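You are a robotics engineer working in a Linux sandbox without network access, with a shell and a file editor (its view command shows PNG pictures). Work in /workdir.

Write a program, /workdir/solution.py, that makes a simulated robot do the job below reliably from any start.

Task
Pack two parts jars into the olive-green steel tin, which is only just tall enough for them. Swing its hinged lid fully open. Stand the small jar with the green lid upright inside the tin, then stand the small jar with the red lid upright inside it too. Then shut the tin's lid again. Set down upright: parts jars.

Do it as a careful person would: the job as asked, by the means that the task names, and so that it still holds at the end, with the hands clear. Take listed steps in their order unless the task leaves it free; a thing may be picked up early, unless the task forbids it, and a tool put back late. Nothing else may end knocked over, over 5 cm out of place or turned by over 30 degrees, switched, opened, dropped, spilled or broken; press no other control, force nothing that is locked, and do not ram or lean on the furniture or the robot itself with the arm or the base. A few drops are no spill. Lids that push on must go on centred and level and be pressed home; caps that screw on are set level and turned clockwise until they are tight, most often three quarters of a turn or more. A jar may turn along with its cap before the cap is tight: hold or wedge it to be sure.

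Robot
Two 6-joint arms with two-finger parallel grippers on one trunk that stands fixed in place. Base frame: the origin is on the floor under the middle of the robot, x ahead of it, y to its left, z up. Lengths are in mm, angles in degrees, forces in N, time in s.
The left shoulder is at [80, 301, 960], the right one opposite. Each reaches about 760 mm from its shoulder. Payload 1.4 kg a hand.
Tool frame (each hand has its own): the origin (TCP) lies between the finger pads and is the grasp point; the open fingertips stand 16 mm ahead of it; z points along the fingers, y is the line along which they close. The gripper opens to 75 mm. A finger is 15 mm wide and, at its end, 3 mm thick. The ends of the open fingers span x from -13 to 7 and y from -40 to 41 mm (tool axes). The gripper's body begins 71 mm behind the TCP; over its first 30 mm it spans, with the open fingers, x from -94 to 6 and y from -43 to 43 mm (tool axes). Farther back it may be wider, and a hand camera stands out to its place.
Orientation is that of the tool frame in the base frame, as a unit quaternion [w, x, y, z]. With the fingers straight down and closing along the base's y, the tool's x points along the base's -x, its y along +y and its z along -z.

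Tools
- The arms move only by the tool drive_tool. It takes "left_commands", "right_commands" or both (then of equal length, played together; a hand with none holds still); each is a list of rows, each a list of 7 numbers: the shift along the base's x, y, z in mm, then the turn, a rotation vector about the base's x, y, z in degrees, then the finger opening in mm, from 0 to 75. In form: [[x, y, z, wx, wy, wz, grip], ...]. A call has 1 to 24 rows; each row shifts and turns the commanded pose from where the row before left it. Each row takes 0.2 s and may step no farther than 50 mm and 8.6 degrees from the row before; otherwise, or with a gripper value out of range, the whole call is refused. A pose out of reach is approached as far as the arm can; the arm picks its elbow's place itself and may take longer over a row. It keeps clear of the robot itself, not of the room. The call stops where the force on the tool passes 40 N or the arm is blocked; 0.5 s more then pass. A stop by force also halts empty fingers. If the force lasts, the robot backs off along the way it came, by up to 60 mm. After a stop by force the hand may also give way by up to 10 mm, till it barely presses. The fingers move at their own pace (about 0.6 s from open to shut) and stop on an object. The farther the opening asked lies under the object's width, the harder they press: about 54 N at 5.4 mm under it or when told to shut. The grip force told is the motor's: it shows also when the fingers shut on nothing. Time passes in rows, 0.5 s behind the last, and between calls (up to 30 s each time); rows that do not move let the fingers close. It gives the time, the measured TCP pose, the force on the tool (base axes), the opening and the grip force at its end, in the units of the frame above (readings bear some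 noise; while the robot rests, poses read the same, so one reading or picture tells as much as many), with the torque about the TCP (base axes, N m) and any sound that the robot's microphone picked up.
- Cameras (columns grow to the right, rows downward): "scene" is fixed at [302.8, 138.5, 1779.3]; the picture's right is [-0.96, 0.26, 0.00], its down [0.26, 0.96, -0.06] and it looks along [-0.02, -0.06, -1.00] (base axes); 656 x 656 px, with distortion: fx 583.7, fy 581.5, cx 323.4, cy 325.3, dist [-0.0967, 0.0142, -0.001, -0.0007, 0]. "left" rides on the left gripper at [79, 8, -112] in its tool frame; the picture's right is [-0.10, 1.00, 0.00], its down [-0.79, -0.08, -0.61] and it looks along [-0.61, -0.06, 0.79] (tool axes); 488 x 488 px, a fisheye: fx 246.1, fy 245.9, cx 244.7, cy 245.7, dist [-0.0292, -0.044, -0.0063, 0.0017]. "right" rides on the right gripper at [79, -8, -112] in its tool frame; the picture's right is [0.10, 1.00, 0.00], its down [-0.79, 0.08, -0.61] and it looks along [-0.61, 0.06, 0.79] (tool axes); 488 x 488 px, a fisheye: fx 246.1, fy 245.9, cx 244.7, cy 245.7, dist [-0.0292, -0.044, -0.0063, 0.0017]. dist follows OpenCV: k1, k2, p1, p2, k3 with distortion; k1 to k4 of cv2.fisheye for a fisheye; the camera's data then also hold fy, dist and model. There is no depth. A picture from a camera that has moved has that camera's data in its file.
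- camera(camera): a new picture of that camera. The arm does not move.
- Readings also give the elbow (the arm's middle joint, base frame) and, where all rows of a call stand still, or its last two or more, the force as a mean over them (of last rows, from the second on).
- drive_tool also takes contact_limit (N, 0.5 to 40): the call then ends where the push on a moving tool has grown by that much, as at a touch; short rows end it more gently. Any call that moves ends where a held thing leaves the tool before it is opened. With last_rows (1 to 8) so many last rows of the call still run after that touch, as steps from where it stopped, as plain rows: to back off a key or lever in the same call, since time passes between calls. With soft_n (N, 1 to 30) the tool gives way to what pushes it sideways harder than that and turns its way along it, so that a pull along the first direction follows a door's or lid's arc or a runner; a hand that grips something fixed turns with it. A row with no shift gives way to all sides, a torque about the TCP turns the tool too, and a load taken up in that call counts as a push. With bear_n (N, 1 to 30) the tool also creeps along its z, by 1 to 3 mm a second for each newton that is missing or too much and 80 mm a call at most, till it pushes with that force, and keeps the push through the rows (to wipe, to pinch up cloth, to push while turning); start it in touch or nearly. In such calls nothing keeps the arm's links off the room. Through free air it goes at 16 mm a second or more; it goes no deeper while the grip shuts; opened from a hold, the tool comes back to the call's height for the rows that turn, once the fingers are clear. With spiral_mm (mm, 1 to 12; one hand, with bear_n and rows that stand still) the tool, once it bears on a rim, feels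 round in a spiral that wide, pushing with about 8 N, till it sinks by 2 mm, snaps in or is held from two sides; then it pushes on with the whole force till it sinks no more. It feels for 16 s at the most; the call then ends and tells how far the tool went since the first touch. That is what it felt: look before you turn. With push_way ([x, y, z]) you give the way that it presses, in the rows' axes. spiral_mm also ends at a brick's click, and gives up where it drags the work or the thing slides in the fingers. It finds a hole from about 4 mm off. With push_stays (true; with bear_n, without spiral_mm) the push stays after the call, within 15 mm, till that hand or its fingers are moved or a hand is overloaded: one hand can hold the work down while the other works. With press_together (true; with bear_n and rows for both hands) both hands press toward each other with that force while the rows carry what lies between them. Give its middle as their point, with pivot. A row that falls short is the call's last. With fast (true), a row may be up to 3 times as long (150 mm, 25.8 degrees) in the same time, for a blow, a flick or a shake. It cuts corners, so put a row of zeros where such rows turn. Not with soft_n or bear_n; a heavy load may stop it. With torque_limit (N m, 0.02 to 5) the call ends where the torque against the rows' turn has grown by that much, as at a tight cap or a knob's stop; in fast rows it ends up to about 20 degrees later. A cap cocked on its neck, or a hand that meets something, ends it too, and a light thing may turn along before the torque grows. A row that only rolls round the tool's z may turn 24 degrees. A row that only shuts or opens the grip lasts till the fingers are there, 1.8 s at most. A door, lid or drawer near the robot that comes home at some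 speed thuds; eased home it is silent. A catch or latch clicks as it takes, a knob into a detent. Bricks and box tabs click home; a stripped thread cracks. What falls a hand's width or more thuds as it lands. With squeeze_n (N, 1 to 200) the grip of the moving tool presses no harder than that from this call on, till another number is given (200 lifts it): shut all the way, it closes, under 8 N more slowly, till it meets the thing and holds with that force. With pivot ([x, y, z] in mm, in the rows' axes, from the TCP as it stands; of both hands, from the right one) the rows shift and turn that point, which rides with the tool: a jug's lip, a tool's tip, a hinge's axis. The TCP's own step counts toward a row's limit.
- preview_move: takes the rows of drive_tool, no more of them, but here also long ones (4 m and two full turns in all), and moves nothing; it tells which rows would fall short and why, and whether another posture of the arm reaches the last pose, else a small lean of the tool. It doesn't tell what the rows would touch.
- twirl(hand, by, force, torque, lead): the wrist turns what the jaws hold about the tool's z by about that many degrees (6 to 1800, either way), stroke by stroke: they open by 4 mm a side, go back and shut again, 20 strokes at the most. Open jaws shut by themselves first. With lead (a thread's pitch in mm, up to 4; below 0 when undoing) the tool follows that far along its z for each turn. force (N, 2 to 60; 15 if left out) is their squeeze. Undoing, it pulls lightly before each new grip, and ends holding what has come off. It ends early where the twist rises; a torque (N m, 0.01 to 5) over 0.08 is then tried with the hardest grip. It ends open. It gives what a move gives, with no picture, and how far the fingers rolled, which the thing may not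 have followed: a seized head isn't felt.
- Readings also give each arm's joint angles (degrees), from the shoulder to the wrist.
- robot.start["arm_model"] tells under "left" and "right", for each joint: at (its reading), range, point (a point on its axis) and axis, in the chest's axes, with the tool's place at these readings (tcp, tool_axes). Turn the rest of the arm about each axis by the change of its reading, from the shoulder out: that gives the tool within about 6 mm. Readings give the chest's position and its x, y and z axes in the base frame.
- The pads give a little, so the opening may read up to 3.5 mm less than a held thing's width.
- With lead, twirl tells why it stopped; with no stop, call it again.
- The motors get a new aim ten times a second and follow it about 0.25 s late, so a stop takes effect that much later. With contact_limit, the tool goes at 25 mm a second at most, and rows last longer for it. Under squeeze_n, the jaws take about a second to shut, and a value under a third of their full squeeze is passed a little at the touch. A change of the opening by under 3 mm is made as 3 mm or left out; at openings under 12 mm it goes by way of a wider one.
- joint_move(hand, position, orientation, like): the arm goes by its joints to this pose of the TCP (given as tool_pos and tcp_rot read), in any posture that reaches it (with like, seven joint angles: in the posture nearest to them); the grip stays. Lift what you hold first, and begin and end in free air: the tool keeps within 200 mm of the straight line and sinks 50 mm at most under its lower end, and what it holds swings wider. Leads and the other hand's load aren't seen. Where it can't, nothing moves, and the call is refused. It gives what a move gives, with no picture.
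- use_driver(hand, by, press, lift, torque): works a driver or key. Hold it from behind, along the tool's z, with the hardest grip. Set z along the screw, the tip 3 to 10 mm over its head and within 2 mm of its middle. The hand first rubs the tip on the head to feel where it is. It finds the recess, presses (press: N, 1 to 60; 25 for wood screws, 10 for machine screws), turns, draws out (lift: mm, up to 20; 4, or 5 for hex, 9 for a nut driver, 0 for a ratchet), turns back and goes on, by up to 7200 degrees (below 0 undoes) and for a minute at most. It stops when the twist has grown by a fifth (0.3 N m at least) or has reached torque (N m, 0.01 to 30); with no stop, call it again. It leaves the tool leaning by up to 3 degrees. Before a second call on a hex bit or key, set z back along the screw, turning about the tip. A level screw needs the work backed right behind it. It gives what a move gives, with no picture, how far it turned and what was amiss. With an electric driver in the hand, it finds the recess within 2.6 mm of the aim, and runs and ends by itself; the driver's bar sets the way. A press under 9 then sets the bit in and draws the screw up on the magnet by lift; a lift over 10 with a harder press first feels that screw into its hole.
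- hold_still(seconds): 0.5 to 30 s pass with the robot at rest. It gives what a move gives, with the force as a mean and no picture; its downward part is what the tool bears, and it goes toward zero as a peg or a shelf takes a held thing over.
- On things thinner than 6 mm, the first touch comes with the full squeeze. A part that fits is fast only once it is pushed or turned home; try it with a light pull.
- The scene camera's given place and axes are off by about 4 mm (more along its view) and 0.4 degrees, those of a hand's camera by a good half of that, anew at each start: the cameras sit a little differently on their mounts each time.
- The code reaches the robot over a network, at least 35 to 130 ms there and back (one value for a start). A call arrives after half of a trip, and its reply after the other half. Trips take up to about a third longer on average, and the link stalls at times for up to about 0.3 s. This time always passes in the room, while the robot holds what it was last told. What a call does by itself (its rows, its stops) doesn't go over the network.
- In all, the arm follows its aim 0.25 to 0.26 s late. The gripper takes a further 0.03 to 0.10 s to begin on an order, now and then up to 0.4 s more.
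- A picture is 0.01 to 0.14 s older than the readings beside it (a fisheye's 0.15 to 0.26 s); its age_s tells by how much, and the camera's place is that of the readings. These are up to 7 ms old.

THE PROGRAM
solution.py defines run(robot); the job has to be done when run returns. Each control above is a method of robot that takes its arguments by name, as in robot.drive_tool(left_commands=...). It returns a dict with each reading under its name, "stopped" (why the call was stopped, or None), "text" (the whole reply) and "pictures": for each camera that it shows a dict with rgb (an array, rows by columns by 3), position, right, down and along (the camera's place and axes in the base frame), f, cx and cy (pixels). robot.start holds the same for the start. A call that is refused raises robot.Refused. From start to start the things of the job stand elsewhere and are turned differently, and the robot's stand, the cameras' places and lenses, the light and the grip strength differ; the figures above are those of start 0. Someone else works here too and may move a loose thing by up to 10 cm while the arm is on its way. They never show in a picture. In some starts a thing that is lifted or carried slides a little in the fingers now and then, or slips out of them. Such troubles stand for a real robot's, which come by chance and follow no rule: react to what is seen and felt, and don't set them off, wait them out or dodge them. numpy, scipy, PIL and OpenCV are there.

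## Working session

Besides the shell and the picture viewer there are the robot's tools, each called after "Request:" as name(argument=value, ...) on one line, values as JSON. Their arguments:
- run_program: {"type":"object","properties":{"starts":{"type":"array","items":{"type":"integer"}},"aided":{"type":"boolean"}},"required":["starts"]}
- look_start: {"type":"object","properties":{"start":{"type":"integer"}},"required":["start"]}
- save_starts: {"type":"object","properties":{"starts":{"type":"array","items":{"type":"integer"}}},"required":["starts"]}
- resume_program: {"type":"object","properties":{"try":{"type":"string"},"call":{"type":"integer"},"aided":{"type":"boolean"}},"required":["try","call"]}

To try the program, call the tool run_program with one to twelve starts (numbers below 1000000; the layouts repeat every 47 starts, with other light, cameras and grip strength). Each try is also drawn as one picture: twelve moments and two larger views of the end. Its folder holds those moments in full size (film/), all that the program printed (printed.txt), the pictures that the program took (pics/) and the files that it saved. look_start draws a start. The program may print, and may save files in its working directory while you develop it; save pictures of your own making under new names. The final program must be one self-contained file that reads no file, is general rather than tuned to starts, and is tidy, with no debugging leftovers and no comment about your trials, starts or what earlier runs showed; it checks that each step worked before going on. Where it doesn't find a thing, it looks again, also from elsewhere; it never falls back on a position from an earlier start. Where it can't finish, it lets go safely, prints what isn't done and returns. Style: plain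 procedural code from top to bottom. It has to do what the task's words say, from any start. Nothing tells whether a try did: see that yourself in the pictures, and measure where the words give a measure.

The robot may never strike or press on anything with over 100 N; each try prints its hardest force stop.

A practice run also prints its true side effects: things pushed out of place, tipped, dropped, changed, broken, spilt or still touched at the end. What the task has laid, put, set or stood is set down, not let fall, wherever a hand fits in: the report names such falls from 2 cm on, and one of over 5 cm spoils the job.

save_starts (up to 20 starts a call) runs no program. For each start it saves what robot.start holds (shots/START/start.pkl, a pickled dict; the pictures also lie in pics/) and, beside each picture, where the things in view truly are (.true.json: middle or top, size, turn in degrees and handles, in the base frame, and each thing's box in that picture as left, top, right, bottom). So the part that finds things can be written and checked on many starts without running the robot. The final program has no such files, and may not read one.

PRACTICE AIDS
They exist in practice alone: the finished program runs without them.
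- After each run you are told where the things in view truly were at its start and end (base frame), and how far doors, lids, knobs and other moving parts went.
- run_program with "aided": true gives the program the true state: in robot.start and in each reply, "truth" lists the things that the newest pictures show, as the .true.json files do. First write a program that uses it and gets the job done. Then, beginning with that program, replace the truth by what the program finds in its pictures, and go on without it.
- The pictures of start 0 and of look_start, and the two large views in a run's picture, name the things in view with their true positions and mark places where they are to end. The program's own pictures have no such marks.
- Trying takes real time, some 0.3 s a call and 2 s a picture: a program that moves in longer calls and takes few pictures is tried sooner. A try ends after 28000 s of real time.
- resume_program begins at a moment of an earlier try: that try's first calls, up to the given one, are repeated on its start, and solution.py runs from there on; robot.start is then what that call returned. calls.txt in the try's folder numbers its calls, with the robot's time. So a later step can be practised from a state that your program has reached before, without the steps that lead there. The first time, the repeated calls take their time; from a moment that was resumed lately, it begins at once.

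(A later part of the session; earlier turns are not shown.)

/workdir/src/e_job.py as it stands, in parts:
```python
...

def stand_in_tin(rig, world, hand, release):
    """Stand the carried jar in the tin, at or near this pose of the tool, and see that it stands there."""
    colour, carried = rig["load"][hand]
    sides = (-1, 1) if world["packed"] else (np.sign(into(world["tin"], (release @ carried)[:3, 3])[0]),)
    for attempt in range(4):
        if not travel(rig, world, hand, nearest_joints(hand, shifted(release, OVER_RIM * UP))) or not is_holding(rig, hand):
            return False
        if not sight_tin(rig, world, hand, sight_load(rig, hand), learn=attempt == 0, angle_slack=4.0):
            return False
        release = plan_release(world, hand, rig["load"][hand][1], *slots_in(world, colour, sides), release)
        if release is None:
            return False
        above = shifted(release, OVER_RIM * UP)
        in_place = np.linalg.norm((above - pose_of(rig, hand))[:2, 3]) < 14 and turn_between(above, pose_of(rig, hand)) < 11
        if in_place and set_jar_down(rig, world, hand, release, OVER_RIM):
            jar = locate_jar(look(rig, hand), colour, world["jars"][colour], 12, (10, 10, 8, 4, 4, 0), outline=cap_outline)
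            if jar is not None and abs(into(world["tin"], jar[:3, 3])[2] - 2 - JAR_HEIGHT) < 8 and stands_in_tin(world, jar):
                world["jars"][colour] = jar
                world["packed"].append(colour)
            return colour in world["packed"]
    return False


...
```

Request:
run_program(starts=[222829,438751,480412,78571,347365,332673,408216,30950,177934,711790,732656,68314])

```text
start 222829: the program ran to its end; ended at 415 s after 227 calls; force stops 0; side effects: none; picture: runs/028_start222829/film.png
truly, at the start (base frame, mm): battery tin lid middle [580.0, -44.0, 814.0], turned to -0.0 degrees (shut 0.0, open 100.0); M5 parts jar middle [610.0, -190.0, 777.0], turned -90.0 degrees; M3 parts jar middle [610.0, 150.0, 777.0], turned -90.0 degrees; green jar lid middle [610.0, -190.0, 802.0], turned -90.0 degrees; steel battery tin middle [574.0, -43.0, 781.0], turned 77.0 degrees; red jar lid middle [610.0, 150.0, 802.0], turned -90.0 degrees; blue jar lid middle [630.0, -300.0, 802.0], turned -90.0 degrees; M2 parts jar middle [630.0, -300.0, 777.0], turned -90.0 degrees
truly, at the end (base frame, mm): battery tin lid middle [575.0, -39.0, 814.0], turned to -0.0 degrees (shut 0.0, open 100.0); M5 parts jar middle [571.0, -78.0, 779.0], turned -29.0 degrees; M3 parts jar middle [590.0, -16.0, 779.0], turned -49.0 degrees; blue jar lid middle [630.0, -300.0, 802.0], turned -90.0 degrees
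truly, parts that move: battery tin lid turns from 0 (shut) to 100 (open) degrees: -0 at the start, -0 to 99.3 on the way, -0 at the end; radio pitch stick turns from -25 (shut) to 25 (open) degrees: -0 at the start, -0 to -0 on the way, -0 at the end; radio power button slides from 0 (shut) to 2 (open) mm: -0 at the start, -0 to -0 on the way, -0 at the end; radio roll gimbal turns from -25 (shut) to 25 (open) degrees: 0 at the start, 0 to 0 on the way, 0 at the end; radio yaw gimbal turns from -25 (shut) to 25 (open) degrees: 0 at the start, 0 to 0 on the way, 0 at the end; radio throttle stick turns from -25 (shut) to 25 (open) degrees: -25 at the start, -25 to -25 on the way, -25 at the end
Done: both jars stand in the tin and its lid is shut.

start 438751: the program ran to its end; ended at 323 s after 178 calls; force stops 0; side effects: none; picture: runs/028_start438751/film.png
truly, at the start (base frame, mm): battery tin lid middle [377.0, 124.0, 814.0], turned to -0.0 degrees (shut 0.0, open 100.0); M5 parts jar middle [495.0, -56.0, 777.0], turned -45.0 degrees; M3 parts jar middle [254.0, 184.0, 777.0], turned -45.0 degrees; red jar lid middle [254.0, 184.0, 802.0], turned -45.0 degrees; steel battery tin middle [373.0, 129.0, 781.0], turned 39.0 degrees; parts dish middle [412.0, 345.0, 762.0], turned -45.0 degrees; circuit board middle [350.0, 393.0, 756.0], turned -53.0 degrees; green jar lid middle [495.0, -56.0, 802.0], turned -45.0 degrees; radio yaw gimbal middle [509.0, 306.0, 788.0], turned to 0.0 degrees (shut -25.0, open 25.0); circuit board middle [297.0, 446.0, 756.0], turned -39.0 degrees; radio power button middle [539.0, 270.0, 792.0], slid to -0.0 (shut 0.0, open 2.0); radio controller middle [543.0, 275.0, 774.0], turned -45.0 degrees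; radio pitch stick middle [574.0, 241.0, 814.0], turned to -0.0 degrees (shut -25.0, open 25.0); radio roll gimbal middle [574.0, 241.0, 788.0], turned to 0.0 degrees (shut -25.0, open 25.0); insulating tape middle [502.0, 432.0, 759.0], turned -45.0 degrees; nail brush middle [449.0, 499.0, 767.0], turned 35.0 degrees
truly, at the end (base frame, mm): battery tin lid middle [382.0, 126.0, 814.0], turned to -0.0 degrees (shut 0.0, open 100.0); circuit board middle [297.0, 446.0, 756.0], turned -39.0 degrees; circuit board middle [350.0, 393.0, 756.0], turned -53.0 degrees; soldering iron middle [313.0, 624.0, 790.0], turned 45.0 degrees; solder wire tube middle [384.0, 537.0, 757.0], turned 25.0 degrees; iron stand middle [304.0, 615.0, 775.0], turned -45.0 degrees; parts dish middle [412.0, 345.0, 762.0], turned -45.0 degrees; nail brush middle [449.0, 499.0, 767.0], turned 35.0 degrees; radio throttle stick middle [501.0, 297.0, 811.0], turned to -25.0 degrees (shut -25.0, open 25.0); soldering iron cord middle [143.0, 647.0, 756.0]; insulating tape middle [502.0, 432.0, 759.0], turned -45.0 degrees; brass wool middle [442.0, 633.0, 769.0], slid to -0.0 (shut 0.0, open 7.0); radio yaw gimbal middle [509.0, 306.0, 788.0], turned to 0.0 degrees (shut -25.0, open 25.0); brass wool tip cleaner middle [442.0, 633.0, 761.0], turned -45.0 degrees; radio power button middle [539.0, 270.0, 792.0], slid to -0.0 (shut 0.0, open 2.0); soldering temperature dial middle [271.0, 798.0, 828.0], turned to -125.0 degrees (shut -125.0, open 125.0)
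truly, parts that move: battery tin lid turns from 0 (shut) to 100 (open) degrees: -0 at the start, -0 to 100 on the way, -0 at the end; radio yaw gimbal turns from -25 (shut) to 25 (open) degrees: 0 at the start, 0 to 0 on the way, 0 at the end; radio power button slides from 0 (shut) to 2 (open) mm: -0 at the start, -0 to -0 on the way, -0 at the end; radio pitch stick turns from -25 (shut) to 25 (open) degrees: -0 at the start, -0 to -0 on the way, -0 at the end; radio roll gimbal turns from -25 (shut) to 25 (open) degrees: 0 at the start, 0 to 0 on the way, 0 at the end; brass wool slides from 0 (shut) to 7 (open) mm: -0 at the start, -0 to -0 on the way, -0 at the end; soldering station switch turns from -20 (shut) to 20 (open) degrees: -20 at the start, -20 to -20 on the way, -20 at the end; radio throttle stick turns from -25 (shut) to 25 (open) degrees: -25 at the start, -25 to -25 on the way, -25 at the end
Done: both jars stand in the tin and its lid is shut.

start 480412: the program ran to its end; ended at 319 s after 173 calls; force stops 0; side effects: none; picture: runs/028_start480412/film.png
truly, at the start (base frame, mm): battery tin lid middle [592.0, 44.0, 814.0], turned to -0.0 degrees (shut 0.0, open 100.0); M5 parts jar middle [610.0, -162.0, 777.0], turned -90.0 degrees; M3 parts jar middle [610.0, 178.0, 777.0], turned -90.0 degrees; red jar lid middle [610.0, 178.0, 802.0], turned -90.0 degrees; steel battery tin middle [587.0, 47.0, 781.0], turned 58.0 degrees; green jar lid middle [610.0, -162.0, 802.0], turned -90.0 degrees
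truly, at the end (base frame, mm): battery tin lid middle [586.0, 44.0, 814.0], turned to -0.0 degrees (shut 0.0, open 100.0); steel battery tin top [581.0, 47.0, 752.0], turned 58.0 degrees; blue jar lid middle [630.0, -272.0, 802.0], turned -90.0 degrees
truly, parts that move: battery tin lid turns from 0 (shut) to 100 (open) degrees: -0 at the start, -0 to 99.2 on the way, -0 at the end; radio throttle stick turns from -25 (shut) to 25 (open) degrees: -25 at the start, -25 to -25 on the way, -25 at the end; radio yaw gimbal turns from -25 (shut) to 25 (open) degrees: 0 at the start, 0 to 0 on the way, 0 at the end; radio power button slides from 0 (shut) to 2 (open) mm: -0 at the start, -0 to -0 on the way, -0 at the end; radio pitch stick turns from -25 (shut) to 25 (open) degrees: -0 at the start, -0 to -0 on the way, -0 at the end; radio roll gimbal turns from -25 (shut) to 25 (open) degrees: 0 at the start, 0 to 0 on the way, 0 at the end; radio arm switch turns from -20 (shut) to 20 (open) degrees: -20 at the start, -20 to -20 on the way, -20 at the end
Done: both jars stand in the tin and its lid is shut.

start 78571: the program ran to its end; ended at 304 s after 164 calls; force stops 0; side effects: none; picture: runs/028_start78571/film.png
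truly, at the start (base frame, mm): battery tin lid middle [513.0, 81.0, 814.0], turned to -0.0 degrees (shut 0.0, open 100.0); M5 parts jar middle [603.0, -94.0, 777.0], turned -45.0 degrees; M3 parts jar middle [363.0, 147.0, 777.0], turned -45.0 degrees; red jar lid middle [363.0, 147.0, 802.0], turned -45.0 degrees; steel battery tin middle [518.0, 82.0, 781.0], turned -84.0 degrees; circuit board middle [456.0, 357.0, 756.0], turned -53.0 degrees; parts dish middle [518.0, 309.0, 762.0], turned -45.0 degrees; circuit board middle [403.0, 410.0, 756.0], turned -39.0 degrees; radio throttle stick middle [607.0, 262.0, 811.0], turned to -25.0 degrees (shut -25.0, open 25.0); green jar lid middle [603.0, -94.0, 802.0], turned -45.0 degrees; radio yaw gimbal middle [615.0, 270.0, 788.0], turned to 0.0 degrees (shut -25.0, open 25.0); radio power button middle [645.0, 235.0, 792.0], slid to -0.0 (shut 0.0, open 2.0); radio controller middle [649.0, 240.0, 774.0], turned -45.0 degrees; radio pitch stick middle [680.0, 205.0, 814.0], turned to -0.0 degrees (shut -25.0, open 25.0); radio roll gimbal middle [680.0, 205.0, 788.0], turned to 0.0 degrees (shut -25.0, open 25.0)
truly, at the end (base frame, mm): battery tin lid middle [513.0, 80.0, 814.0], turned to -0.0 degrees (shut 0.0, open 100.0); steel battery tin top [518.0, 81.0, 752.0], turned -83.0 degrees; circuit board middle [403.0, 410.0, 756.0], turned -39.0 degrees; soldering iron middle [419.0, 589.0, 790.0], turned 45.0 degrees; soldering iron cord middle [249.0, 612.0, 756.0]; iron stand middle [410.0, 580.0, 775.0], turned -45.0 degrees; circuit board middle [456.0, 357.0, 756.0], turned -53.0 degrees; solder wire tube middle [490.0, 501.0, 757.0], turned 25.0 degrees; parts dish middle [518.0, 309.0, 762.0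], turned -45.0 degrees; nail brush middle [555.0, 463.0, 767.0], turned 35.0 degrees; brass wool middle [548.0, 598.0, 769.0], slid to -0.0 (shut 0.0, open 7.0); brass wool tip cleaner middle [548.0, 598.0, 761.0], turned -45.0 degrees; soldering station middle [410.0, 764.0, 785.0], turned -45.0 degrees; insulating tape middle [608.0, 396.0, 759.0], turned -45.0 degrees; radio throttle stick middle [607.0, 262.0, 811.0], turned to -25.0 degrees (shut -25.0, open 25.0)
truly, parts that move: battery tin lid turns from 0 (shut) to 100 (open) degrees: -0 at the start, -0 to 99 on the way, -0 at the end; radio throttle stick turns from -25 (shut) to 25 (open) degrees: -25 at the start, -25 to -25 on the way, -25 at the end; radio yaw gimbal turns from -25 (shut) to 25 (open) degrees: 0 at the start, 0 to 0 on the way, 0 at the end; radio power button slides from 0 (shut) to 2 (open) mm: -0 at the start, -0 to -0 on the way, -0 at the end; radio pitch stick turns from -25 (shut) to 25 (open) degrees: -0 at the start, -0 to -0 on the way, -0 at the end; radio roll gimbal turns from -25 (shut) to 25 (open) degrees: 0 at the start, 0 to 0 on the way, 0 at the end; soldering station switch turns from -20 (shut) to 20 (open) degrees: -20 at the start, -20 to -20 on the way, -20 at the end; soldering temperature dial turns from -125 (shut) to 125 (open) degrees: -125 at the start, -125 to -125 on the way, -125 at the end
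Done: both jars stand in the tin and its lid is shut.

start 347365: the program ran to its end; ended at 298 s after 171 calls; force stops 0; side effects: none; picture: runs/028_start347365/film.png
truly, at the start (base frame, mm): battery tin lid middle [545.0, -97.0, 814.0], turned to -0.0 degrees (shut 0.0, open 100.0); M5 parts jar middle [624.0, -185.0, 777.0], turned -45.0 degrees; M3 parts jar middle [383.0, 55.0, 777.0], turned -45.0 degrees; red jar lid middle [383.0, 55.0, 802.0], turned -45.0 degrees; steel battery tin middle [542.0, -102.0, 781.0], turned 143.0 degrees; green jar lid middle [624.0, -185.0, 802.0], turned -45.0 degrees; radio throttle stick middle [536.0, 262.0, 811.0], turned to -25.0 degrees (shut -25.0, open 25.0); parts dish middle [448.0, 309.0, 762.0], turned -45.0 degrees; circuit board middle [385.0, 357.0, 756.0], turned -53.0 degrees; radio yaw gimbal middle [544.0, 270.0, 788.0], turned to 0.0 degrees (shut -25.0, open 25.0); radio power button middle [574.0, 235.0, 792.0], slid to -0.0 (shut 0.0, open 2.0); radio pitch stick middle [610.0, 205.0, 814.0], turned to -0.0 degrees (shut -25.0, open 25.0); radio controller middle [579.0, 239.0, 774.0], turned -45.0 degrees; radio roll gimbal middle [610.0, 205.0, 788.0], turned to 0.0 degrees (shut -25.0, open 25.0); blue jar lid middle [716.0, -249.0, 802.0], turned -45.0 degrees
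truly, at the end (base frame, mm): battery tin lid middle [542.0, -94.0, 814.0], turned to -0.0 degrees (shut 0.0, open 100.0); M5 parts jar middle [573.0, -117.0, 779.0], turned -136.0 degrees; steel battery tin top [539.0, -98.0, 752.0], turned 141.0 degrees; M3 parts jar middle [512.0, -67.0, 779.0], turned 42.0 degrees; soldering iron middle [348.0, 588.0, 790.0], turned 45.0 degrees; circuit board middle [332.0, 410.0, 756.0], turned -39.0 degrees; iron stand middle [339.0, 580.0, 775.0], turned -45.0 degrees; circuit board middle [385.0, 357.0, 756.0], turned -53.0 degrees; solder wire tube middle [420.0, 501.0, 757.0], turned 25.0 degrees; soldering iron cord middle [178.0, 612.0, 756.0]; nail brush middle [484.0, 463.0, 767.0], turned 35.0 degrees; parts dish middle [448.0, 309.0, 762.0], turned -45.0 degrees; brass wool middle [477.0, 598.0, 769.0], slid to -0.0 (shut 0.0, open 7.0); brass wool tip cleaner middle [477.0, 598.0, 761.0], turned -45.0 degrees; insulating tape middle [537.0, 396.0, 759.0], turned -45.0 degrees; radio throttle stick middle [536.0, 262.0, 811.0], turned to -25.0 degrees (shut -25.0, open 25.0)
truly, parts that move: battery tin lid turns from 0 (shut) to 100 (open) degrees: -0 at the start, -0 to 100 on the way, -0 at the end; radio throttle stick turns from -25 (shut) to 25 (open) degrees: -25 at the start, -25 to -25 on the way, -25 at the end; radio yaw gimbal turns from -25 (shut) to 25 (open) degrees: 0 at the start, 0 to 0 on the way, 0 at the end; radio power button slides from 0 (shut) to 2 (open) mm: -0 at the start, -0 to -0 on the way, -0 at the end; radio pitch stick turns from -25 (shut) to 25 (open) degrees: -0 at the start, -0 to -0 on the way, -0 at the end; radio roll gimbal turns from -25 (shut) to 25 (open) degrees: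 0 at the start, 0 to 0 on the way, 0 at the end; brass wool slides from 0 (shut) to 7 (open) mm: -0 at the start, -0 to -0 on the way, -0 at the end
Done: both jars stand in the tin and its lid is shut.

start 332673: the program ran to its end; ended at 296 s after 161 calls; force stops 0; side effects: none; picture: runs/028_start332673/film.png
truly, at the start (base frame, mm): battery tin lid middle [527.0, 50.0, 814.0], turned to -0.0 degrees (shut 0.0, open 100.0); M5 parts jar middle [641.0, -80.0, 777.0], turned -45.0 degrees; M3 parts jar middle [401.0, 161.0, 777.0], turned -45.0 degrees; red jar lid middle [401.0, 161.0, 802.0], turned -45.0 degrees; steel battery tin middle [533.0, 49.0, 781.0], turned -100.0 degrees; radio throttle stick middle [571.0, 297.0, 811.0], turned to -25.0 degrees (shut -25.0, open 25.0); parts dish middle [483.0, 344.0, 762.0], turned -45.0 degrees; circuit board middle [421.0, 392.0, 756.0], turned -53.0 degrees; radio yaw gimbal middle [580.0, 305.0, 788.0], turned to 0.0 degrees (shut -25.0, open 25.0); radio power button middle [610.0, 270.0, 792.0], slid to -0.0 (shut 0.0, open 2.0); circuit board middle [368.0, 445.0, 756.0], turned -39.0 degrees; radio controller middle [614.0, 275.0, 774.0], turned -45.0 degrees; radio pitch stick middle [645.0, 240.0, 814.0], turned to -0.0 degrees (shut -25.0, open 25.0); radio arm switch middle [594.0, 337.0, 803.0], turned to -20.0 degrees (shut -20.0, open 20.0); radio roll gimbal middle [645.0, 240.0, 788.0], turned to 0.0 degrees (shut -25.0, open 25.0); green jar lid middle [641.0, -80.0, 802.0], turned -45.0 degrees
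truly, at the end (base frame, mm): battery tin lid middle [525.0, 52.0, 814.0], turned to -0.0 degrees (shut 0.0, open 100.0); steel battery tin top [531.0, 51.0, 752.0], turned -101.0 degrees; circuit board middle [368.0, 445.0, 756.0], turned -39.0 degrees; soldering iron middle [384.0, 624.0, 790.0], turned 45.0 degrees; circuit board middle [421.0, 392.0, 756.0], turned -53.0 degrees; solder wire tube middle [455.0, 537.0, 757.0], turned 25.0 degrees; iron stand middle [375.0, 615.0, 775.0], turned -45.0 degrees; soldering iron cord middle [214.0, 647.0, 756.0]; parts dish middle [483.0, 344.0, 762.0], turned -45.0 degrees; nail brush middle [520.0, 499.0, 767.0], turned 35.0 degrees; radio throttle stick middle [571.0, 297.0, 811.0], turned to -25.0 degrees (shut -25.0, open 25.0); brass wool middle [513.0, 633.0, 769.0], slid to -0.0 (shut 0.0, open 7.0); insulating tape middle [573.0, 431.0, 759.0], turned -45.0 degrees; radio arm switch middle [594.0, 337.0, 803.0], turned to -20.0 degrees (shut -20.0, open 20.0); brass wool tip cleaner middle [513.0, 633.0, 761.0], turned -45.0 degrees; soldering temperature dial middle [342.0, 798.0, 828.0], turned to -125.0 degrees (shut -125.0, open 125.0)
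truly, parts that move: battery tin lid turns from 0 (shut) to 100 (open) degrees: -0 at the start, -0 to 100 on the way, -0 at the end; radio throttle stick turns from -25 (shut) to 25 (open) degrees: -25 at the start, -25 to -25 on the way, -25 at the end; radio yaw gimbal turns from -25 (shut) to 25 (open) degrees: 0 at the start, 0 to 0 on the way, 0 at the end; radio power button slides from 0 (shut) to 2 (open) mm: -0 at the start, -0 to -0 on the way, -0 at the end; radio pitch stick turns from -25 (shut) to 25 (open) degrees: -0 at the start, -0 to -0 on the way, -0 at the end; radio arm switch turns from -20 (shut) to 20 (open) degrees: -20 at the start, -20 to -20 on the way, -20 at the end; radio roll gimbal turns from -25 (shut) to 25 (open) degrees: 0 at the start, 0 to 0 on the way, 0 at the end; soldering station switch turns from -20 (shut) to 20 (open) degrees: -20 at the start, -20 to -20 on the way, -20 at the end
Done: both jars stand in the tin and its lid is shut.

start 408216: the program ran to its end; ended at 245 s after 135 calls; force stops 0; side effects: none; picture: runs/028_start408216/film.png
truly, at the start (base frame, mm): battery tin lid middle [440.0, 11.0, 814.0], turned to -0.0 degrees (shut 0.0, open 100.0); M5 parts jar middle [536.0, -97.0, 777.0], turned -45.0 degrees; M3 parts jar middle [296.0, 143.0, 777.0], turned -45.0 degrees; red jar lid middle [296.0, 143.0, 802.0], turned -45.0 degrees; steel battery tin middle [441.0, 5.0, 781.0], turned -171.0 degrees; radio throttle stick middle [536.0, 262.0, 811.0], turned to -25.0 degrees (shut -25.0, open 25.0); parts dish middle [447.0, 309.0, 762.0], turned -45.0 degrees; circuit board middle [385.0, 357.0, 756.0], turned -53.0 degrees; green jar lid middle [536.0,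 -97.0, 802.0], turned -45.0 degrees; radio yaw gimbal middle [544.0, 270.0, 788.0], turned to 0.0 degrees (shut -25.0, open 25.0); radio power button middle [574.0, 235.0, 792.0], slid to -0.0 (shut 0.0, open 2.0); circuit board middle [332.0, 410.0, 756.0], turned -39.0 degrees; radio pitch stick middle [609.0, 205.0, 814.0], turned to -0.0 degrees (shut -25.0, open 25.0); radio controller middle [579.0, 240.0, 774.0], turned -45.0 degrees; radio roll gimbal middle [609.0, 205.0, 788.0], turned to 0.0 degrees (shut -25.0, open 25.0); insulating tape middle [537.0, 396.0, 759.0], turned -45.0 degrees
truly, at the end (base frame, mm): battery tin lid middle [440.0, 9.0, 814.0], turned to -0.0 degrees (shut 0.0, open 100.0); M5 parts jar middle [478.0, 11.0, 779.0], turned -137.0 degrees; steel battery tin top [441.0, 3.0, 752.0], turned -172.0 degrees; M3 parts jar middle [413.0, -5.0, 779.0], turned 138.0 degrees; circuit board middle [332.0, 410.0, 756.0], turned -39.0 degrees; soldering iron middle [348.0, 589.0, 790.0], turned 45.0 degrees; circuit board middle [385.0, 357.0, 756.0], turned -53.0 degrees; solder wire tube middle [419.0, 501.0, 757.0], turned 25.0 degrees; iron stand middle [339.0, 580.0, 775.0], turned -45.0 degrees; nail brush middle [484.0, 463.0, 767.0], turned 35.0 degrees; soldering iron cord middle [178.0, 612.0, 756.0]; parts dish middle [447.0, 309.0, 762.0], turned -45.0 degrees; brass wool middle [477.0, 598.0, 769.0], slid to -0.0 (shut 0.0, open 7.0); brass wool tip cleaner middle [477.0, 598.0, 761.0], turned -45.0 degrees; insulating tape middle [537.0, 396.0, 759.0], turned -45.0 degrees; radio throttle stick middle [536.0, 262.0, 811.0], turned to -25.0 degrees (shut -25.0, open 25.0)
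truly, parts that move: battery tin lid turns from 0 (shut) to 100 (open) degrees: -0 at the start, -0 to 100 on the way, -0 at the end; radio throttle stick turns from -25 (shut) to 25 (open) degrees: -25 at the start, -25 to -25 on the way, -25 at the end; radio yaw gimbal turns from -25 (shut) to 25 (open) degrees: 0 at the start, 0 to 0 on the way, 0 at the end; radio power button slides from 0 (shut) to 2 (open) mm: -0 at the start, -0 to -0 on the way, -0 at the end; radio pitch stick turns from -25 (shut) to 25 (open) degrees: -0 at the start, -0 to -0 on the way, -0 at the end; radio roll gimbal turns from -25 (shut) to 25 (open) degrees: 0 at the start, 0 to 0 on the way, 0 at the end; soldering station switch turns from -20 (shut) to 20 (open) degrees: -20 at the start, -20 to -20 on the way, -20 at the end; brass wool slides from 0 (shut) to 7 (open) mm: -0 at the start, -0 to -0 on the way, -0 at the end
Done: both jars stand in the tin and its lid is shut.

start 30950: the program ran to its end; ended at 189 s after 109 calls; force stops 0; side effects: none; picture: runs/028_start30950/film.png
truly, at the start (base frame, mm): battery tin lid middle [443.0, 1.0, 814.0], turned to -0.0 degrees (shut 0.0, open 100.0); M5 parts jar middle [580.0, -71.0, 777.0], turned -45.0 degrees; M3 parts jar middle [339.0, 170.0, 777.0], turned -45.0 degrees; red jar lid middle [339.0, 170.0, 802.0], turned -45.0 degrees; steel battery tin middle [445.0, 6.0, 781.0], turned -16.0 degrees; green jar lid middle [580.0, -71.0, 802.0], turned -45.0 degrees; circuit board middle [456.0, 357.0, 756.0], turned -53.0 degrees; parts dish middle [518.0, 309.0, 762.0], turned -45.0 degrees; circuit board middle [403.0, 410.0, 756.0], turned -39.0 degrees; radio throttle stick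 middle [607.0, 262.0, 811.0], turned to -25.0 degrees (shut -25.0, open 25.0)
truly, at the end (base frame, mm): battery tin lid middle [445.0, 1.0, 814.0], turned to -0.0 degrees (shut 0.0, open 100.0); steel battery tin top [447.0, 7.0, 752.0], turned -17.0 degrees; circuit board middle [403.0, 410.0, 756.0], turned -39.0 degrees; soldering iron middle [419.0, 588.0, 790.0], turned 45.0 degrees; soldering iron cord middle [249.0, 612.0, 756.0]; iron stand middle [410.0, 580.0, 775.0], turned -45.0 degrees; circuit board middle [456.0, 357.0, 756.0], turned -53.0 degrees; solder wire tube middle [490.0, 501.0, 757.0], turned 25.0 degrees; nail brush middle [555.0, 463.0, 767.0], turned 35.0 degrees; parts dish middle [518.0, 309.0, 762.0], turned -45.0 degrees; brass wool tip cleaner middle [548.0, 598.0, 761.0], turned -45.0 degrees; insulating tape middle [608.0, 396.0, 759.0], turned -45.0 degrees; radio throttle stick middle [607.0, 262.0, 811.0], turned to -25.0 degrees (shut -25.0, open 25.0); radio arm switch middle [630.0, 302.0, 803.0], turned to -20.0 degrees (shut -20.0, open 20.0); radio yaw gimbal middle [615.0, 270.0, 788.0], turned to 0.0 degrees (shut -25.0, open 25.0)
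truly, parts that move: battery tin lid turns from 0 (shut) to 100 (open) degrees: -0 at the start, -0 to 100 on the way, -0 at the end; radio throttle stick turns from -25 (shut) to 25 (open) degrees: -25 at the start, -25 to -25 on the way, -25 at the end; soldering station switch turns from -20 (shut) to 20 (open) degrees: -20 at the start, -20 to -20 on the way, -20 at the end; soldering temperature dial turns from -125 (shut) to 125 (open) degrees: -125 at the start, -125 to -125 on the way, -125 at the end; brass wool slides from 0 (shut) to 7 (open) mm: -0 at the start, -0 to -0 on the way, -0 at the end; radio pitch stick turns from -25 (shut) to 25 (open) degrees: -0 at the start, -0 to -0 on the way, -0 at the end; radio power button slides from 0 (shut) to 2 (open) mm: -0 at the start, -0 to -0 on the way, -0 at the end; radio roll gimbal turns from -25 (shut) to 25 (open) degrees: 0 at the start, 0 to 0 on the way, 0 at the end
Done: both jars stand in the tin and its lid is shut.

start 177934: the program ran to its end; ended at 225 s after 126 calls; force stops 0; side effects: none; picture: runs/028_start177934/film.png
truly, at the start (base frame, mm): battery tin lid middle [577.0, -35.0, 814.0], turned to -0.0 degrees (shut 0.0, open 100.0); M5 parts jar middle [647.0, -208.0, 777.0], turned -45.0 degrees; M3 parts jar middle [407.0, 32.0, 777.0], turned -45.0 degrees; red jar lid middle [407.0, 32.0, 802.0], turned -45.0 degrees; steel battery tin middle [572.0, -32.0, 781.0], turned 58.0 degrees; circuit board middle [421.0, 322.0, 756.0], turned -53.0 degrees; parts dish middle [483.0, 274.0, 762.0], turned -45.0 degrees; radio throttle stick middle [571.0, 227.0, 811.0], turned to -25.0 degrees (shut -25.0, open 25.0); green jar lid middle [647.0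, -208.0, 802.0], turned -45.0 degrees; circuit board middle [368.0, 375.0, 756.0], turned -39.0 degrees; radio yaw gimbal middle [580.0, 235.0, 788.0], turned to 0.0 degrees (shut -25.0, open 25.0); radio power button middle [609.0, 200.0, 792.0], slid to -0.0 (shut 0.0, open 2.0); radio controller middle [614.0, 204.0, 774.0], turned -45.0 degrees; radio arm switch middle [594.0, 266.0, 803.0], turned to -20.0 degrees (shut -20.0, open 20.0); radio pitch stick middle [645.0, 170.0, 814.0], turned to -0.0 degrees (shut -25.0, open 25.0)
truly, at the end (base frame, mm): battery tin lid middle [572.0, -25.0, 814.0], turned to -0.0 degrees (shut 0.0, open 100.0); M3 parts jar middle [594.0, 1.0, 779.0], turned 29.0 degrees; soldering iron middle [384.0, 553.0, 790.0], turned 45.0 degrees; circuit board middle [368.0, 375.0, 756.0], turned -39.0 degrees; soldering iron cord middle [213.0, 576.0, 756.0]; iron stand middle [375.0, 545.0, 775.0], turned -45.0 degrees; solder wire tube middle [455.0, 466.0, 757.0], turned 25.0 degrees; circuit board middle [421.0, 322.0, 756.0], turned -53.0 degrees; soldering station switch middle [376.0, 684.0, 833.0], turned to -20.0 degrees (shut -20.0, open 20.0); soldering temperature dial middle [342.0, 727.0, 828.0], turned to -125.0 degrees (shut -125.0, open 125.0); nail brush middle [520.0, 428.0, 767.0], turned 35.0 degrees; brass wool middle [512.0, 562.0, 769.0], slid to -0.0 (shut 0.0, open 7.0); parts dish middle [483.0, 274.0, 762.0], turned -45.0 degrees; brass wool tip cleaner middle [512.0, 562.0, 761.0], turned -45.0 degrees; soldering station middle [374.0, 728.0, 785.0], turned -45.0 degrees; insulating tape middle [573.0, 361.0, 759.0], turned -45.0 degrees
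truly, parts that move: battery tin lid turns from 0 (shut) to 100 (open) degrees: -0 at the start, -0 to 100 on the way, -0 at the end; radio throttle stick turns from -25 (shut) to 25 (open) degrees: -25 at the start, -25 to -25 on the way, -25 at the end; radio yaw gimbal turns from -25 (shut) to 25 (open) degrees: 0 at the start, 0 to 0 on the way, 0 at the end; radio power button slides from 0 (shut) to 2 (open) mm: -0 at the start, -0 to -0 on the way, -0 at the end; radio arm switch turns from -20 (shut) to 20 (open) degrees: -20 at the start, -20 to -20 on the way, -20 at the end; radio pitch stick turns from -25 (shut) to 25 (open) degrees: -0 at the start, -0 to -0 on the way, -0 at the end; soldering station switch turns from -20 (shut) to 20 (open) degrees: -20 at the start, -20 to -20 on the way, -20 at the end; soldering temperature dial turns from -125 (shut) to 125 (open) degrees: -125 at the start, -125 to -125 on the way, -125 at the end
Done: both jars stand in the tin and its lid is shut.

start 711790: the program ran to its end; ended at 197 s after 111 calls; force stops 0; side effects: none; picture: runs/028_start711790/film.png
truly, at the start (base frame, mm): battery tin lid middle [535.0, 10.0, 814.0], turned to -0.0 degrees (shut 0.0, open 100.0); M5 parts jar middle [597.0, -158.0, 777.0], turned -45.0 degrees; M3 parts jar middle [356.0, 82.0, 777.0], turned -45.0 degrees; red jar lid middle [356.0, 82.0, 802.0], turned -45.0 degrees; circuit board middle [474.0, 269.0, 756.0], turned -39.0 degrees; circuit board middle [527.0, 216.0, 756.0], turned -53.0 degrees; steel battery tin middle [537.0, 4.0, 781.0], turned -159.0 degrees; green jar lid middle [597.0, -158.0, 802.0], turned -45.0 degrees; parts dish middle [589.0, 168.0, 762.0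], turned -45.0 degrees; soldering iron middle [490.0, 447.0, 790.0], turned 45.0 degrees; solder wire tube middle [561.0, 360.0, 757.0], turned 25.0 degrees; radio throttle stick middle [677.0, 121.0, 811.0], turned to -25.0 degrees (shut -25.0, open 25.0); soldering iron cord middle [319.0, 470.0, 756.0]; iron stand middle [481.0, 439.0, 775.0], turned -45.0 degrees; radio yaw gimbal middle [686.0, 129.0, 788.0], turned to 0.0 degrees (shut -25.0, open 25.0); nail brush middle [626.0, 322.0, 767.0], turned 35.0 degrees
truly, at the end (base frame, mm): battery tin lid middle [538.0, 4.0, 814.0], turned to -0.0 degrees (shut 0.0, open 100.0); M5 parts jar middle [576.0, 14.0, 779.0], turned -99.0 degrees; steel battery tin top [540.0, -1.0, 752.0], turned -159.0 degrees; M3 parts jar middle [510.0, 6.0, 779.0], turned 0.0 degrees; soldering iron cord middle [319.0, 470.0, 756.0]; soldering iron middle [490.0, 447.0, 790.0], turned 45.0 degrees; soldering temperature dial middle [448.0, 621.0, 828.0], turned to -125.0 degrees (shut -125.0, open 125.0); iron stand middle [481.0, 439.0, 775.0], turned -45.0 degrees; soldering station middle [481.0, 622.0, 785.0], turned -45.0 degrees; circuit board middle [474.0, 269.0, 756.0], turned -39.0 degrees; solder wire tube middle [561.0, 360.0, 757.0], turned 25.0 degrees; circuit board middle [527.0, 216.0, 756.0], turned -53.0 degrees; brass wool middle [619.0, 456.0, 769.0], slid to -0.0 (shut 0.0, open 7.0); brass wool tip cleaner middle [619.0, 456.0, 761.0], turned -45.0 degrees
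truly, parts that move: battery tin lid turns from 0 (shut) to 100 (open) degrees: -0 at the start, -0 to 99.9 on the way, -0 at the end; radio throttle stick turns from -25 (shut) to 25 (open) degrees: -25 at the start, -25 to -25 on the way, -25 at the end; radio yaw gimbal turns from -25 (shut) to 25 (open) degrees: 0 at the start, 0 to 0 on the way, 0 at the end; soldering temperature dial turns from -125 (shut) to 125 (open) degrees: -125 at the start, -125 to -125 on the way, -125 at the end; brass wool slides from 0 (shut) to 7 (open) mm: -0 at the start, -0 to -0 on the way, -0 at the end; radio power button slides from 0 (shut) to 2 (open) mm: -0 at the start, -0 to -0 on the way, -0 at the end; radio pitch stick turns from -25 (shut) to 25 (open) degrees: -0 at the start, -0 to -0 on the way, -0 at the end; radio roll gimbal turns from -25 (shut) to 25 (open) degrees: 0 at the start, 0 to 0 on the way, 0 at the end
Done: both jars stand in the tin and its lid is shut.

start 732656: the program ran to its end; ended at 224 s after 111 calls; force stops 0; side effects: screw jar2 tipped; screw jar2 on the floor; screw jar2/cap on the floor; standoff21 on the floor; standoff22 on the floor; standoff21 was pushed out of place; picture: runs/028_start732656/film.png
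truly, at the start (base frame, mm): battery tin lid middle [487.0, 22.0, 814.0], turned to -0.0 degrees (shut 0.0, open 100.0); M5 parts jar middle [592.0, -129.0, 777.0], turned -45.0 degrees; M3 parts jar middle [351.0, 111.0, 777.0], turned -45.0 degrees; red jar lid middle [351.0, 111.0, 802.0], turned -45.0 degrees; steel battery tin middle [491.0, 27.0, 781.0], turned -35.0 degrees; radio throttle stick middle [571.0, 297.0, 811.0], turned to -25.0 degrees (shut -25.0, open 25.0); parts dish middle [483.0, 345.0, 762.0], turned -45.0 degrees; circuit board middle [421.0, 393.0, 756.0], turned -53.0 degrees; radio yaw gimbal middle [580.0, 306.0, 788.0], turned to 0.0 degrees (shut -25.0, open 25.0); green jar lid middle [592.0, -129.0, 802.0], turned -45.0 degrees; radio power button middle [609.0, 270.0, 792.0], slid to -0.0 (shut 0.0, open 2.0); radio pitch stick middle [645.0, 241.0, 814.0], turned to -0.0 degrees (shut -25.0, open 25.0); radio controller middle [614.0, 275.0, 774.0], turned -45.0 degrees; radio arm switch middle [594.0, 337.0, 803.0], turned to -20.0 degrees (shut -20.0, open 20.0); circuit board middle [368.0, 446.0, 756.0], turned -39.0 degrees; radio roll gimbal middle [645.0, 241.0, 788.0], turned to 0.0 degrees (shut -25.0, open 25.0)
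truly, at the end (base frame, mm): battery tin lid middle [530.0, 88.0, 875.0], turned to 97.9 degrees (shut 0.0, open 100.0); M5 parts jar middle [523.0, 11.0, 779.0], turned -15.0 degrees; steel battery tin top [494.0, 32.0, 752.0], turned -33.0 degrees; M3 parts jar middle [275.0, -43.0, 22.0], turned -94.0 degrees; circuit board middle [368.0, 446.0, 756.0], turned -39.0 degrees; soldering iron middle [384.0, 624.0, 790.0], turned 45.0 degrees; circuit board middle [421.0, 393.0, 756.0], turned -53.0 degrees; solder wire tube middle [455.0, 537.0, 757.0], turned 25.0 degrees; iron stand middle [375.0, 615.0, 775.0], turned -45.0 degrees; soldering iron cord middle [213.0, 647.0, 756.0]; parts dish middle [483.0, 345.0, 762.0], turned -45.0 degrees; nail brush middle [520.0, 499.0, 767.0], turned 35.0 degrees; soldering station switch middle [376.0, 755.0, 833.0], turned to -20.0 degrees (shut -20.0, open 20.0); radio throttle stick middle [571.0, 297.0, 811.0], turned to -25.0 degrees (shut -25.0, open 25.0); brass wool middle [512.0, 633.0, 769.0], slid to -0.0 (shut 0.0, open 7.0); insulating tape middle [573.0, 432.0, 759.0], turned -45.0 degrees
truly, parts that move: battery tin lid turns from 0 (shut) to 100 (open) degrees: -0 at the start, -0 to 97.9 on the way, 97.9 at the end; radio throttle stick turns from -25 (shut) to 25 (open) degrees: -25 at the start, -25 to -25 on the way, -25 at the end; radio yaw gimbal turns from -25 (shut) to 25 (open) degrees: 0 at the start, 0 to 0 on the way, 0 at the end; radio power button slides from 0 (shut) to 2 (open) mm: -0 at the start, -0 to -0 on the way, -0 at the end; radio pitch stick turns from -25 (shut) to 25 (open) degrees: -0 at the start, -0 to -0 on the way, -0 at the end; radio arm switch turns from -20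 (shut) to 20 (open) degrees: -20 at the start, -20 to -20 on the way, -20 at the end; radio roll gimbal turns from -25 (shut) to 25 (open) degrees: 0 at the start, 0 to 0 on the way, 0 at the end; soldering station switch turns from -20 (shut) to 20 (open) degrees: -20 at the start, -20 to -20 on the way, -20 at the end
Not done, as the red jar could not be found: the red jar does not stand in the tin, the lid is not shut.

start 68314: the program ran to its end; ended at 343 s after 185 calls; force stops 0; side effects: none; picture: runs/028_start68314/film.png
truly, at the start (base frame, mm): battery tin lid middle [285.0, -128.0, 814.0], turned to -0.0 degrees (shut 0.0, open 100.0); M5 parts jar middle [260.0, -343.0, 777.0], turned -90.0 degrees; M3 parts jar middle [260.0, -3.0, 777.0], turned -90.0 degrees; blue jar lid middle [280.0, -453.0, 802.0], turned -90.0 degrees; green jar lid middle [260.0, -343.0, 802.0], turned -90.0 degrees; M2 parts jar middle [280.0, -453.0, 777.0], turned -90.0 degrees; yellow battery middle [445.0, -450.0, 768.0], turned -90.0 degrees; battery checker middle [465.0, -350.0, 766.0], turned 0.0 degrees; yellow battery black lead middle [443.0, -551.0, 758.0]; yellow battery red lead middle [451.0, -551.0, 762.0]; soldering iron cord middle [508.0, 357.0, 756.0]; charge lead plug middle [512.0, -386.0, 754.0], turned -180.0 degrees; blue battery middle [535.0, -450.0, 766.0], turned -90.0 degrees; circuit board middle [475.0, 105.0, 756.0], turned -84.0 degrees; yellow battery plug middle [449.0, -626.0, 754.0], turned -180.0 degrees; radio pitch stick middle [526.0, -236.0, 814.0], turned to -0.0 degrees (shut -25.0, open 25.0)
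truly, at the end (base frame, mm): battery tin lid middle [274.0, -138.0, 814.0], turned to -0.0 degrees (shut 0.0, open 100.0); M5 parts jar middle [304.0, -157.0, 779.0], turned 171.0 degrees; steel battery tin top [270.0, -142.0, 752.0], turned 141.0 degrees; M3 parts jar middle [251.0, -117.0, 779.0], turned -33.0 degrees; blue jar lid middle [280.0, -453.0, 802.0], turned -90.0 degrees; M2 parts jar middle [280.0, -453.0, 777.0], turned -90.0 degrees; yellow battery middle [445.0, -450.0, 768.0], turned -90.0 degrees; yellow battery black lead middle [443.0, -551.0, 758.0]; yellow battery red lead middle [451.0, -551.0, 762.0]; battery checker middle [465.0, -350.0, 766.0], turned 0.0 degrees; green jar lid middle [304.0, -157.0, 804.0], turned 171.0 degrees; soldering iron cord middle [508.0, 357.0, 756.0]; charge lead plug middle [512.0, -386.0, 754.0], turned -180.0 degrees; yellow battery plug middle [449.0, -626.0, 754.0], turned -180.0 degrees; blue battery middle [535.0, -450.0, 766.0], turned -90.0 degrees; red jar lid middle [251.0, -117.0, 804.0], turned -33.0 degrees
truly, parts that move: battery tin lid turns from 0 (shut) to 100 (open) degrees: -0 at the start, -0 to 98.9 on the way, -0 at the end; radio pitch stick turns from -25 (shut) to 25 (open) degrees: -0 at the start, -0 to -0 on the way, -0 at the end; radio throttle stick turns from -25 (shut) to 25 (open) degrees: -25 at the start, -25 to -25 on the way, -25 at the end; radio yaw gimbal turns from -25 (shut) to 25 (open) degrees: 0 at the start, 0 to 0 on the way, 0 at the end; radio power button slides from 0 (shut) to 2 (open) mm: -0 at the start, -0 to -0 on the way, -0 at the end; radio roll gimbal turns from -25 (shut) to 25 (open) degrees: 0 at the start, 0 to 0 on the way, 0 at the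 end; radio arm switch turns from -20 (shut) to 20 (open) degrees: -20 at the start, -20 to -20 on the way, -20 at the end
Done: both jars stand in the tin and its lid is shut.
```

```bash
cd /workdir; python3 dev/brief.py runs/028_* | sed 's/stand_in_tin//g; s/NOTE transfer //g; s/HEARD heard: //g'; grep -A22 "transfer red" runs/028_start732656/log.txt | cut -c1-200
```

```text
028_start177934 . S pin@29 led@42 . S [green right 0.54  35.00] gri45.4@77 low45.0@95 . S [red right 0.55  45.00] gri43.5@132 tin?0.83/0.27@141.4 . S low43.5@167 . S pin@203 led@215 . S END 225.1 cpu 10.76
028_start222829 . S pin@56 led@70 [STOPPED None out of reach, approached as far as the arm can: row 1 (ro] [NOTE joint_move] . S pin@101 led@113 . S [green right 0.41  25.00] gri44.4@146 low44.4@162 . S [red left 1.10  35.00] gri45.8@194 . S low45.8@225 . S [red left 1.91  35.00] gri43.4@253 . S low43.4@278 . S [red left 2.71  35.00] gri45.3@305 low45.3@321 . S pin@355 led@367 [thud] . S pin@394 led@404 . S END 414.9 cpu 69.26
028_start30950 . S pin@30 led@42 . S [green right 0.46  30.00] gri44.1@70 low44.1@89 . S [red right 0.06  25.00] gri43.8@124 low43.8@140 . S pin@167 [thud] led@178 . S END 188.8 cpu 10.08
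028_start332673 . S pin@53 led@60 . S pin@90 led@102 . S [green right 0.62  45.00] gri44.7@140 low44.7@157 . S [red left 0.12  20.00] gri43.8@192 low43.8@210 . S pin@243 led@254 [thud] . S pin@279 led@286 . S END 295.7 cpu 38.61
028_start347365 . S pin@38 led@49 . S pin@82 led@98 . S [green right 1.16  35.00] gri43.7@131 jar?0.79@140.9 jar?0.69@143.8 low43.7@155 . S [red left 0.32  30.00] gri44.1@191 low43.7@208 . S pin@239 led@255 . S pin@281 led@288 . S END 297.8 cpu 23.76
028_start408216 . S pin@30 led@43 . . S [green right 1.38  50.00] gri45.3@108 tin?0.86/0.32@117.2 low45.3@128 . S [red left 0.09  15.00] gri45.8@163 . S low45.8@195 . S pin@222 led@234 . S END 244.9 cpu 13.89
028_start438751 . S pin@53 led@63 . S pin@92 led@107 . S pin@132 led@139 . S [green right 0.31  20.00] gri44.8@171 low44.3@187 . S [red left 1.02  -15.00] gri45.4@218 low44.8@238 . S pin@267 [thud] led@282 . S pin@308 led@314 . S END 322.7 cpu 52.51
028_start480412 . S pin@55 led@68 [thud] . S pin@105 led@120 . S [green right 0.66  40.00] gri44.8@152 low44.5@171 . S [red left 1.01  35.00] gri45.0@204 low45.0@223 . S pin@252 led@267 [thud] . S pin@295 led@306 . S END 318.6 cpu 48.97
028_start68314 . S pin@25 led@45 . S pin@73 led@82 . S [green right 0.29  15.00] gri44.2@110 low44.2@128 . S [red right 0.22  25.00] gri44.5@159 low44.5@173 . S [STOPPED None out of reach, approached as far as the arm can: row 14 (r] [NOTE joint_move] . S [STOPPED None out of reach, approached as far as the arm can: row 10 (r] [NOTE joint_move] . S [STOPPED None out of reach, approached as far as the arm can: row 6 (ro] [NOTE joint_move] . S [STOPPED None out of reach, approached as far as the arm can: row 5 (ro] [NOTE joint_move] . S [NOTE settle missed 5.34] [NOTE joint_move] pin!!@264 . S [STOPPED None out of reach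, approached as far as the arm can: row 10 (r] [NOTE joint_move] . S [STOPPED None out of reach, approached as far as the arm can: row 10 (r] [NOTE joint_move] . S pin@313 led@330 . S END 342.7 cpu 18.59
028_start711790 . S pin@28 led@42 . S [green right 0.62  45.00] gri44.3@77 jar?0.70@85.3 tin?0.98/0.32@85.3 low44.3@94 . S [red left 0.09  30.00] gri43.4@130 low43.4@144 . S pin@175 [thud] led@186 . S END 196.9 cpu 8.73
028_start732656 . S pin@28 led@43 . S [green right 0.76  45.00] gri44.2@72 jar?0.77@78.2 low43.7@90 . S [red left 0.09  15.00] gri45.2@123 [thud, thud stopped in row 10 (left hand): the held th] [STOPPED stopped in row 10 (left hand): the held thing left the tool; t] [NOTE joint_move] . . S! (the red jar END 224.0 cpu 19.22
028_start78571 . S pin@55 led@63 . S pin@93 led@105 . S [green right 0.80  40.00] gri44.1@135 low44.1@157 . S [red left 0.09  15.00] jar?0.67@178.5 gri43.5@190 low43.2@206 . S pin@240 [thud] led@252 . S pin@281 led@293 . S END 303.4 cpu 63.25
 102.2 NOTE transfer red left 0.09 stand_in_tin 15.00
 102.2 travel left 1.00 79.69 28.47 41.07 [[ 271. 434. 1013.] [ 354. 328. 946.] [ 366. 153. 870.] [ 360. 131. 861.]]
 111.1 SNAP 12 left call 60
 111.1 locate_jar red 1.00 1.00 [ 5.3 -0.2 -1.6] [-0.7 1.2 0. ]
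 115.2 SNAP 13 left call 64
 115.2 locate_jar red 1.00 1.00 [0.8 0.2 1.3] [-0.8 1.6 -0. ]
 123.2 grip True 45.20 14.20 [ 0.7 1. -0.4]
 125.0 travel left 1.00 21.92 18.34 18.34 [[359. 124. 905.] [361. 82. 942.] [420. 61. 946.] [454. 50. 880.]]
 125.0 HEARD heard: thud, thud stopped in row 10 (left hand): the held th
 128.8 STOPPED stopped in row 10 (left hand): the held thing left the tool; the commanded pose is now the measured one e
 128.8 NOTE joint_move
 130.6 travel left 1.00 76.44 70.04 79.75 [[ 370. 106. 946.] [ 368. 300. 985.] [ 274. 431. 1014.] [ 260. 440. 1017.]]
 135.8 SNAP 14 scene call 75
 135.8 travel left 1.00 79.75 79.75 79.75 [[ 257. 445. 1017.] [ 217. 487. 1017.] [ 169. 519. 1017.] [ 163. 522. 1017.]]
 139.9 travel right 1.00 79.69 79.69 79.75 [[ 257. -447. 1019.] [ 217. -488. 1018.] [ 169. -519. 1017.] [ 163. -522. 1017.]]
 142.5 SNAP 15 scene call 78
 142.5 travel left 1.00 79.73 79.73 79.75 [[ 182. 515. 1017.] [ 320. 394. 1019.] [ 346. 193. 1024.] [ 339. 170. 1025.]]
 149.9 SNAP 16 left call 81
 149.9 travel left 1.00 79.72 79.72 79.75 [[ 341. 186. 1023.] [ 335. 324. 1018.] [ 270. 431. 1017.] [ 260. 440. 1017.]]
 155.1 travel right 1.00 79.75 79.75 79.75 [[ 185. -517. 1017.] [ 322. -394. 1019.] [ 346. -193. 1024.] [ 339. -170. 1025.]]
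 161.3 SNAP 17 right call 85
 161.3 travel right 1.00 79.77 79.75 79.75 [[ 346. -187. 1024.] [ 337. -325. 1019.] [ 270. -432. 1017.] [ 260. -440. 1017.]]
 166.5 travel left 1.00 79.76 79.75 79.75 [[ 272. 425. 1017.] [ 302. 257. 1017.] [ 216. 111. 1017.] [ 200. 100. 1017.]]
```

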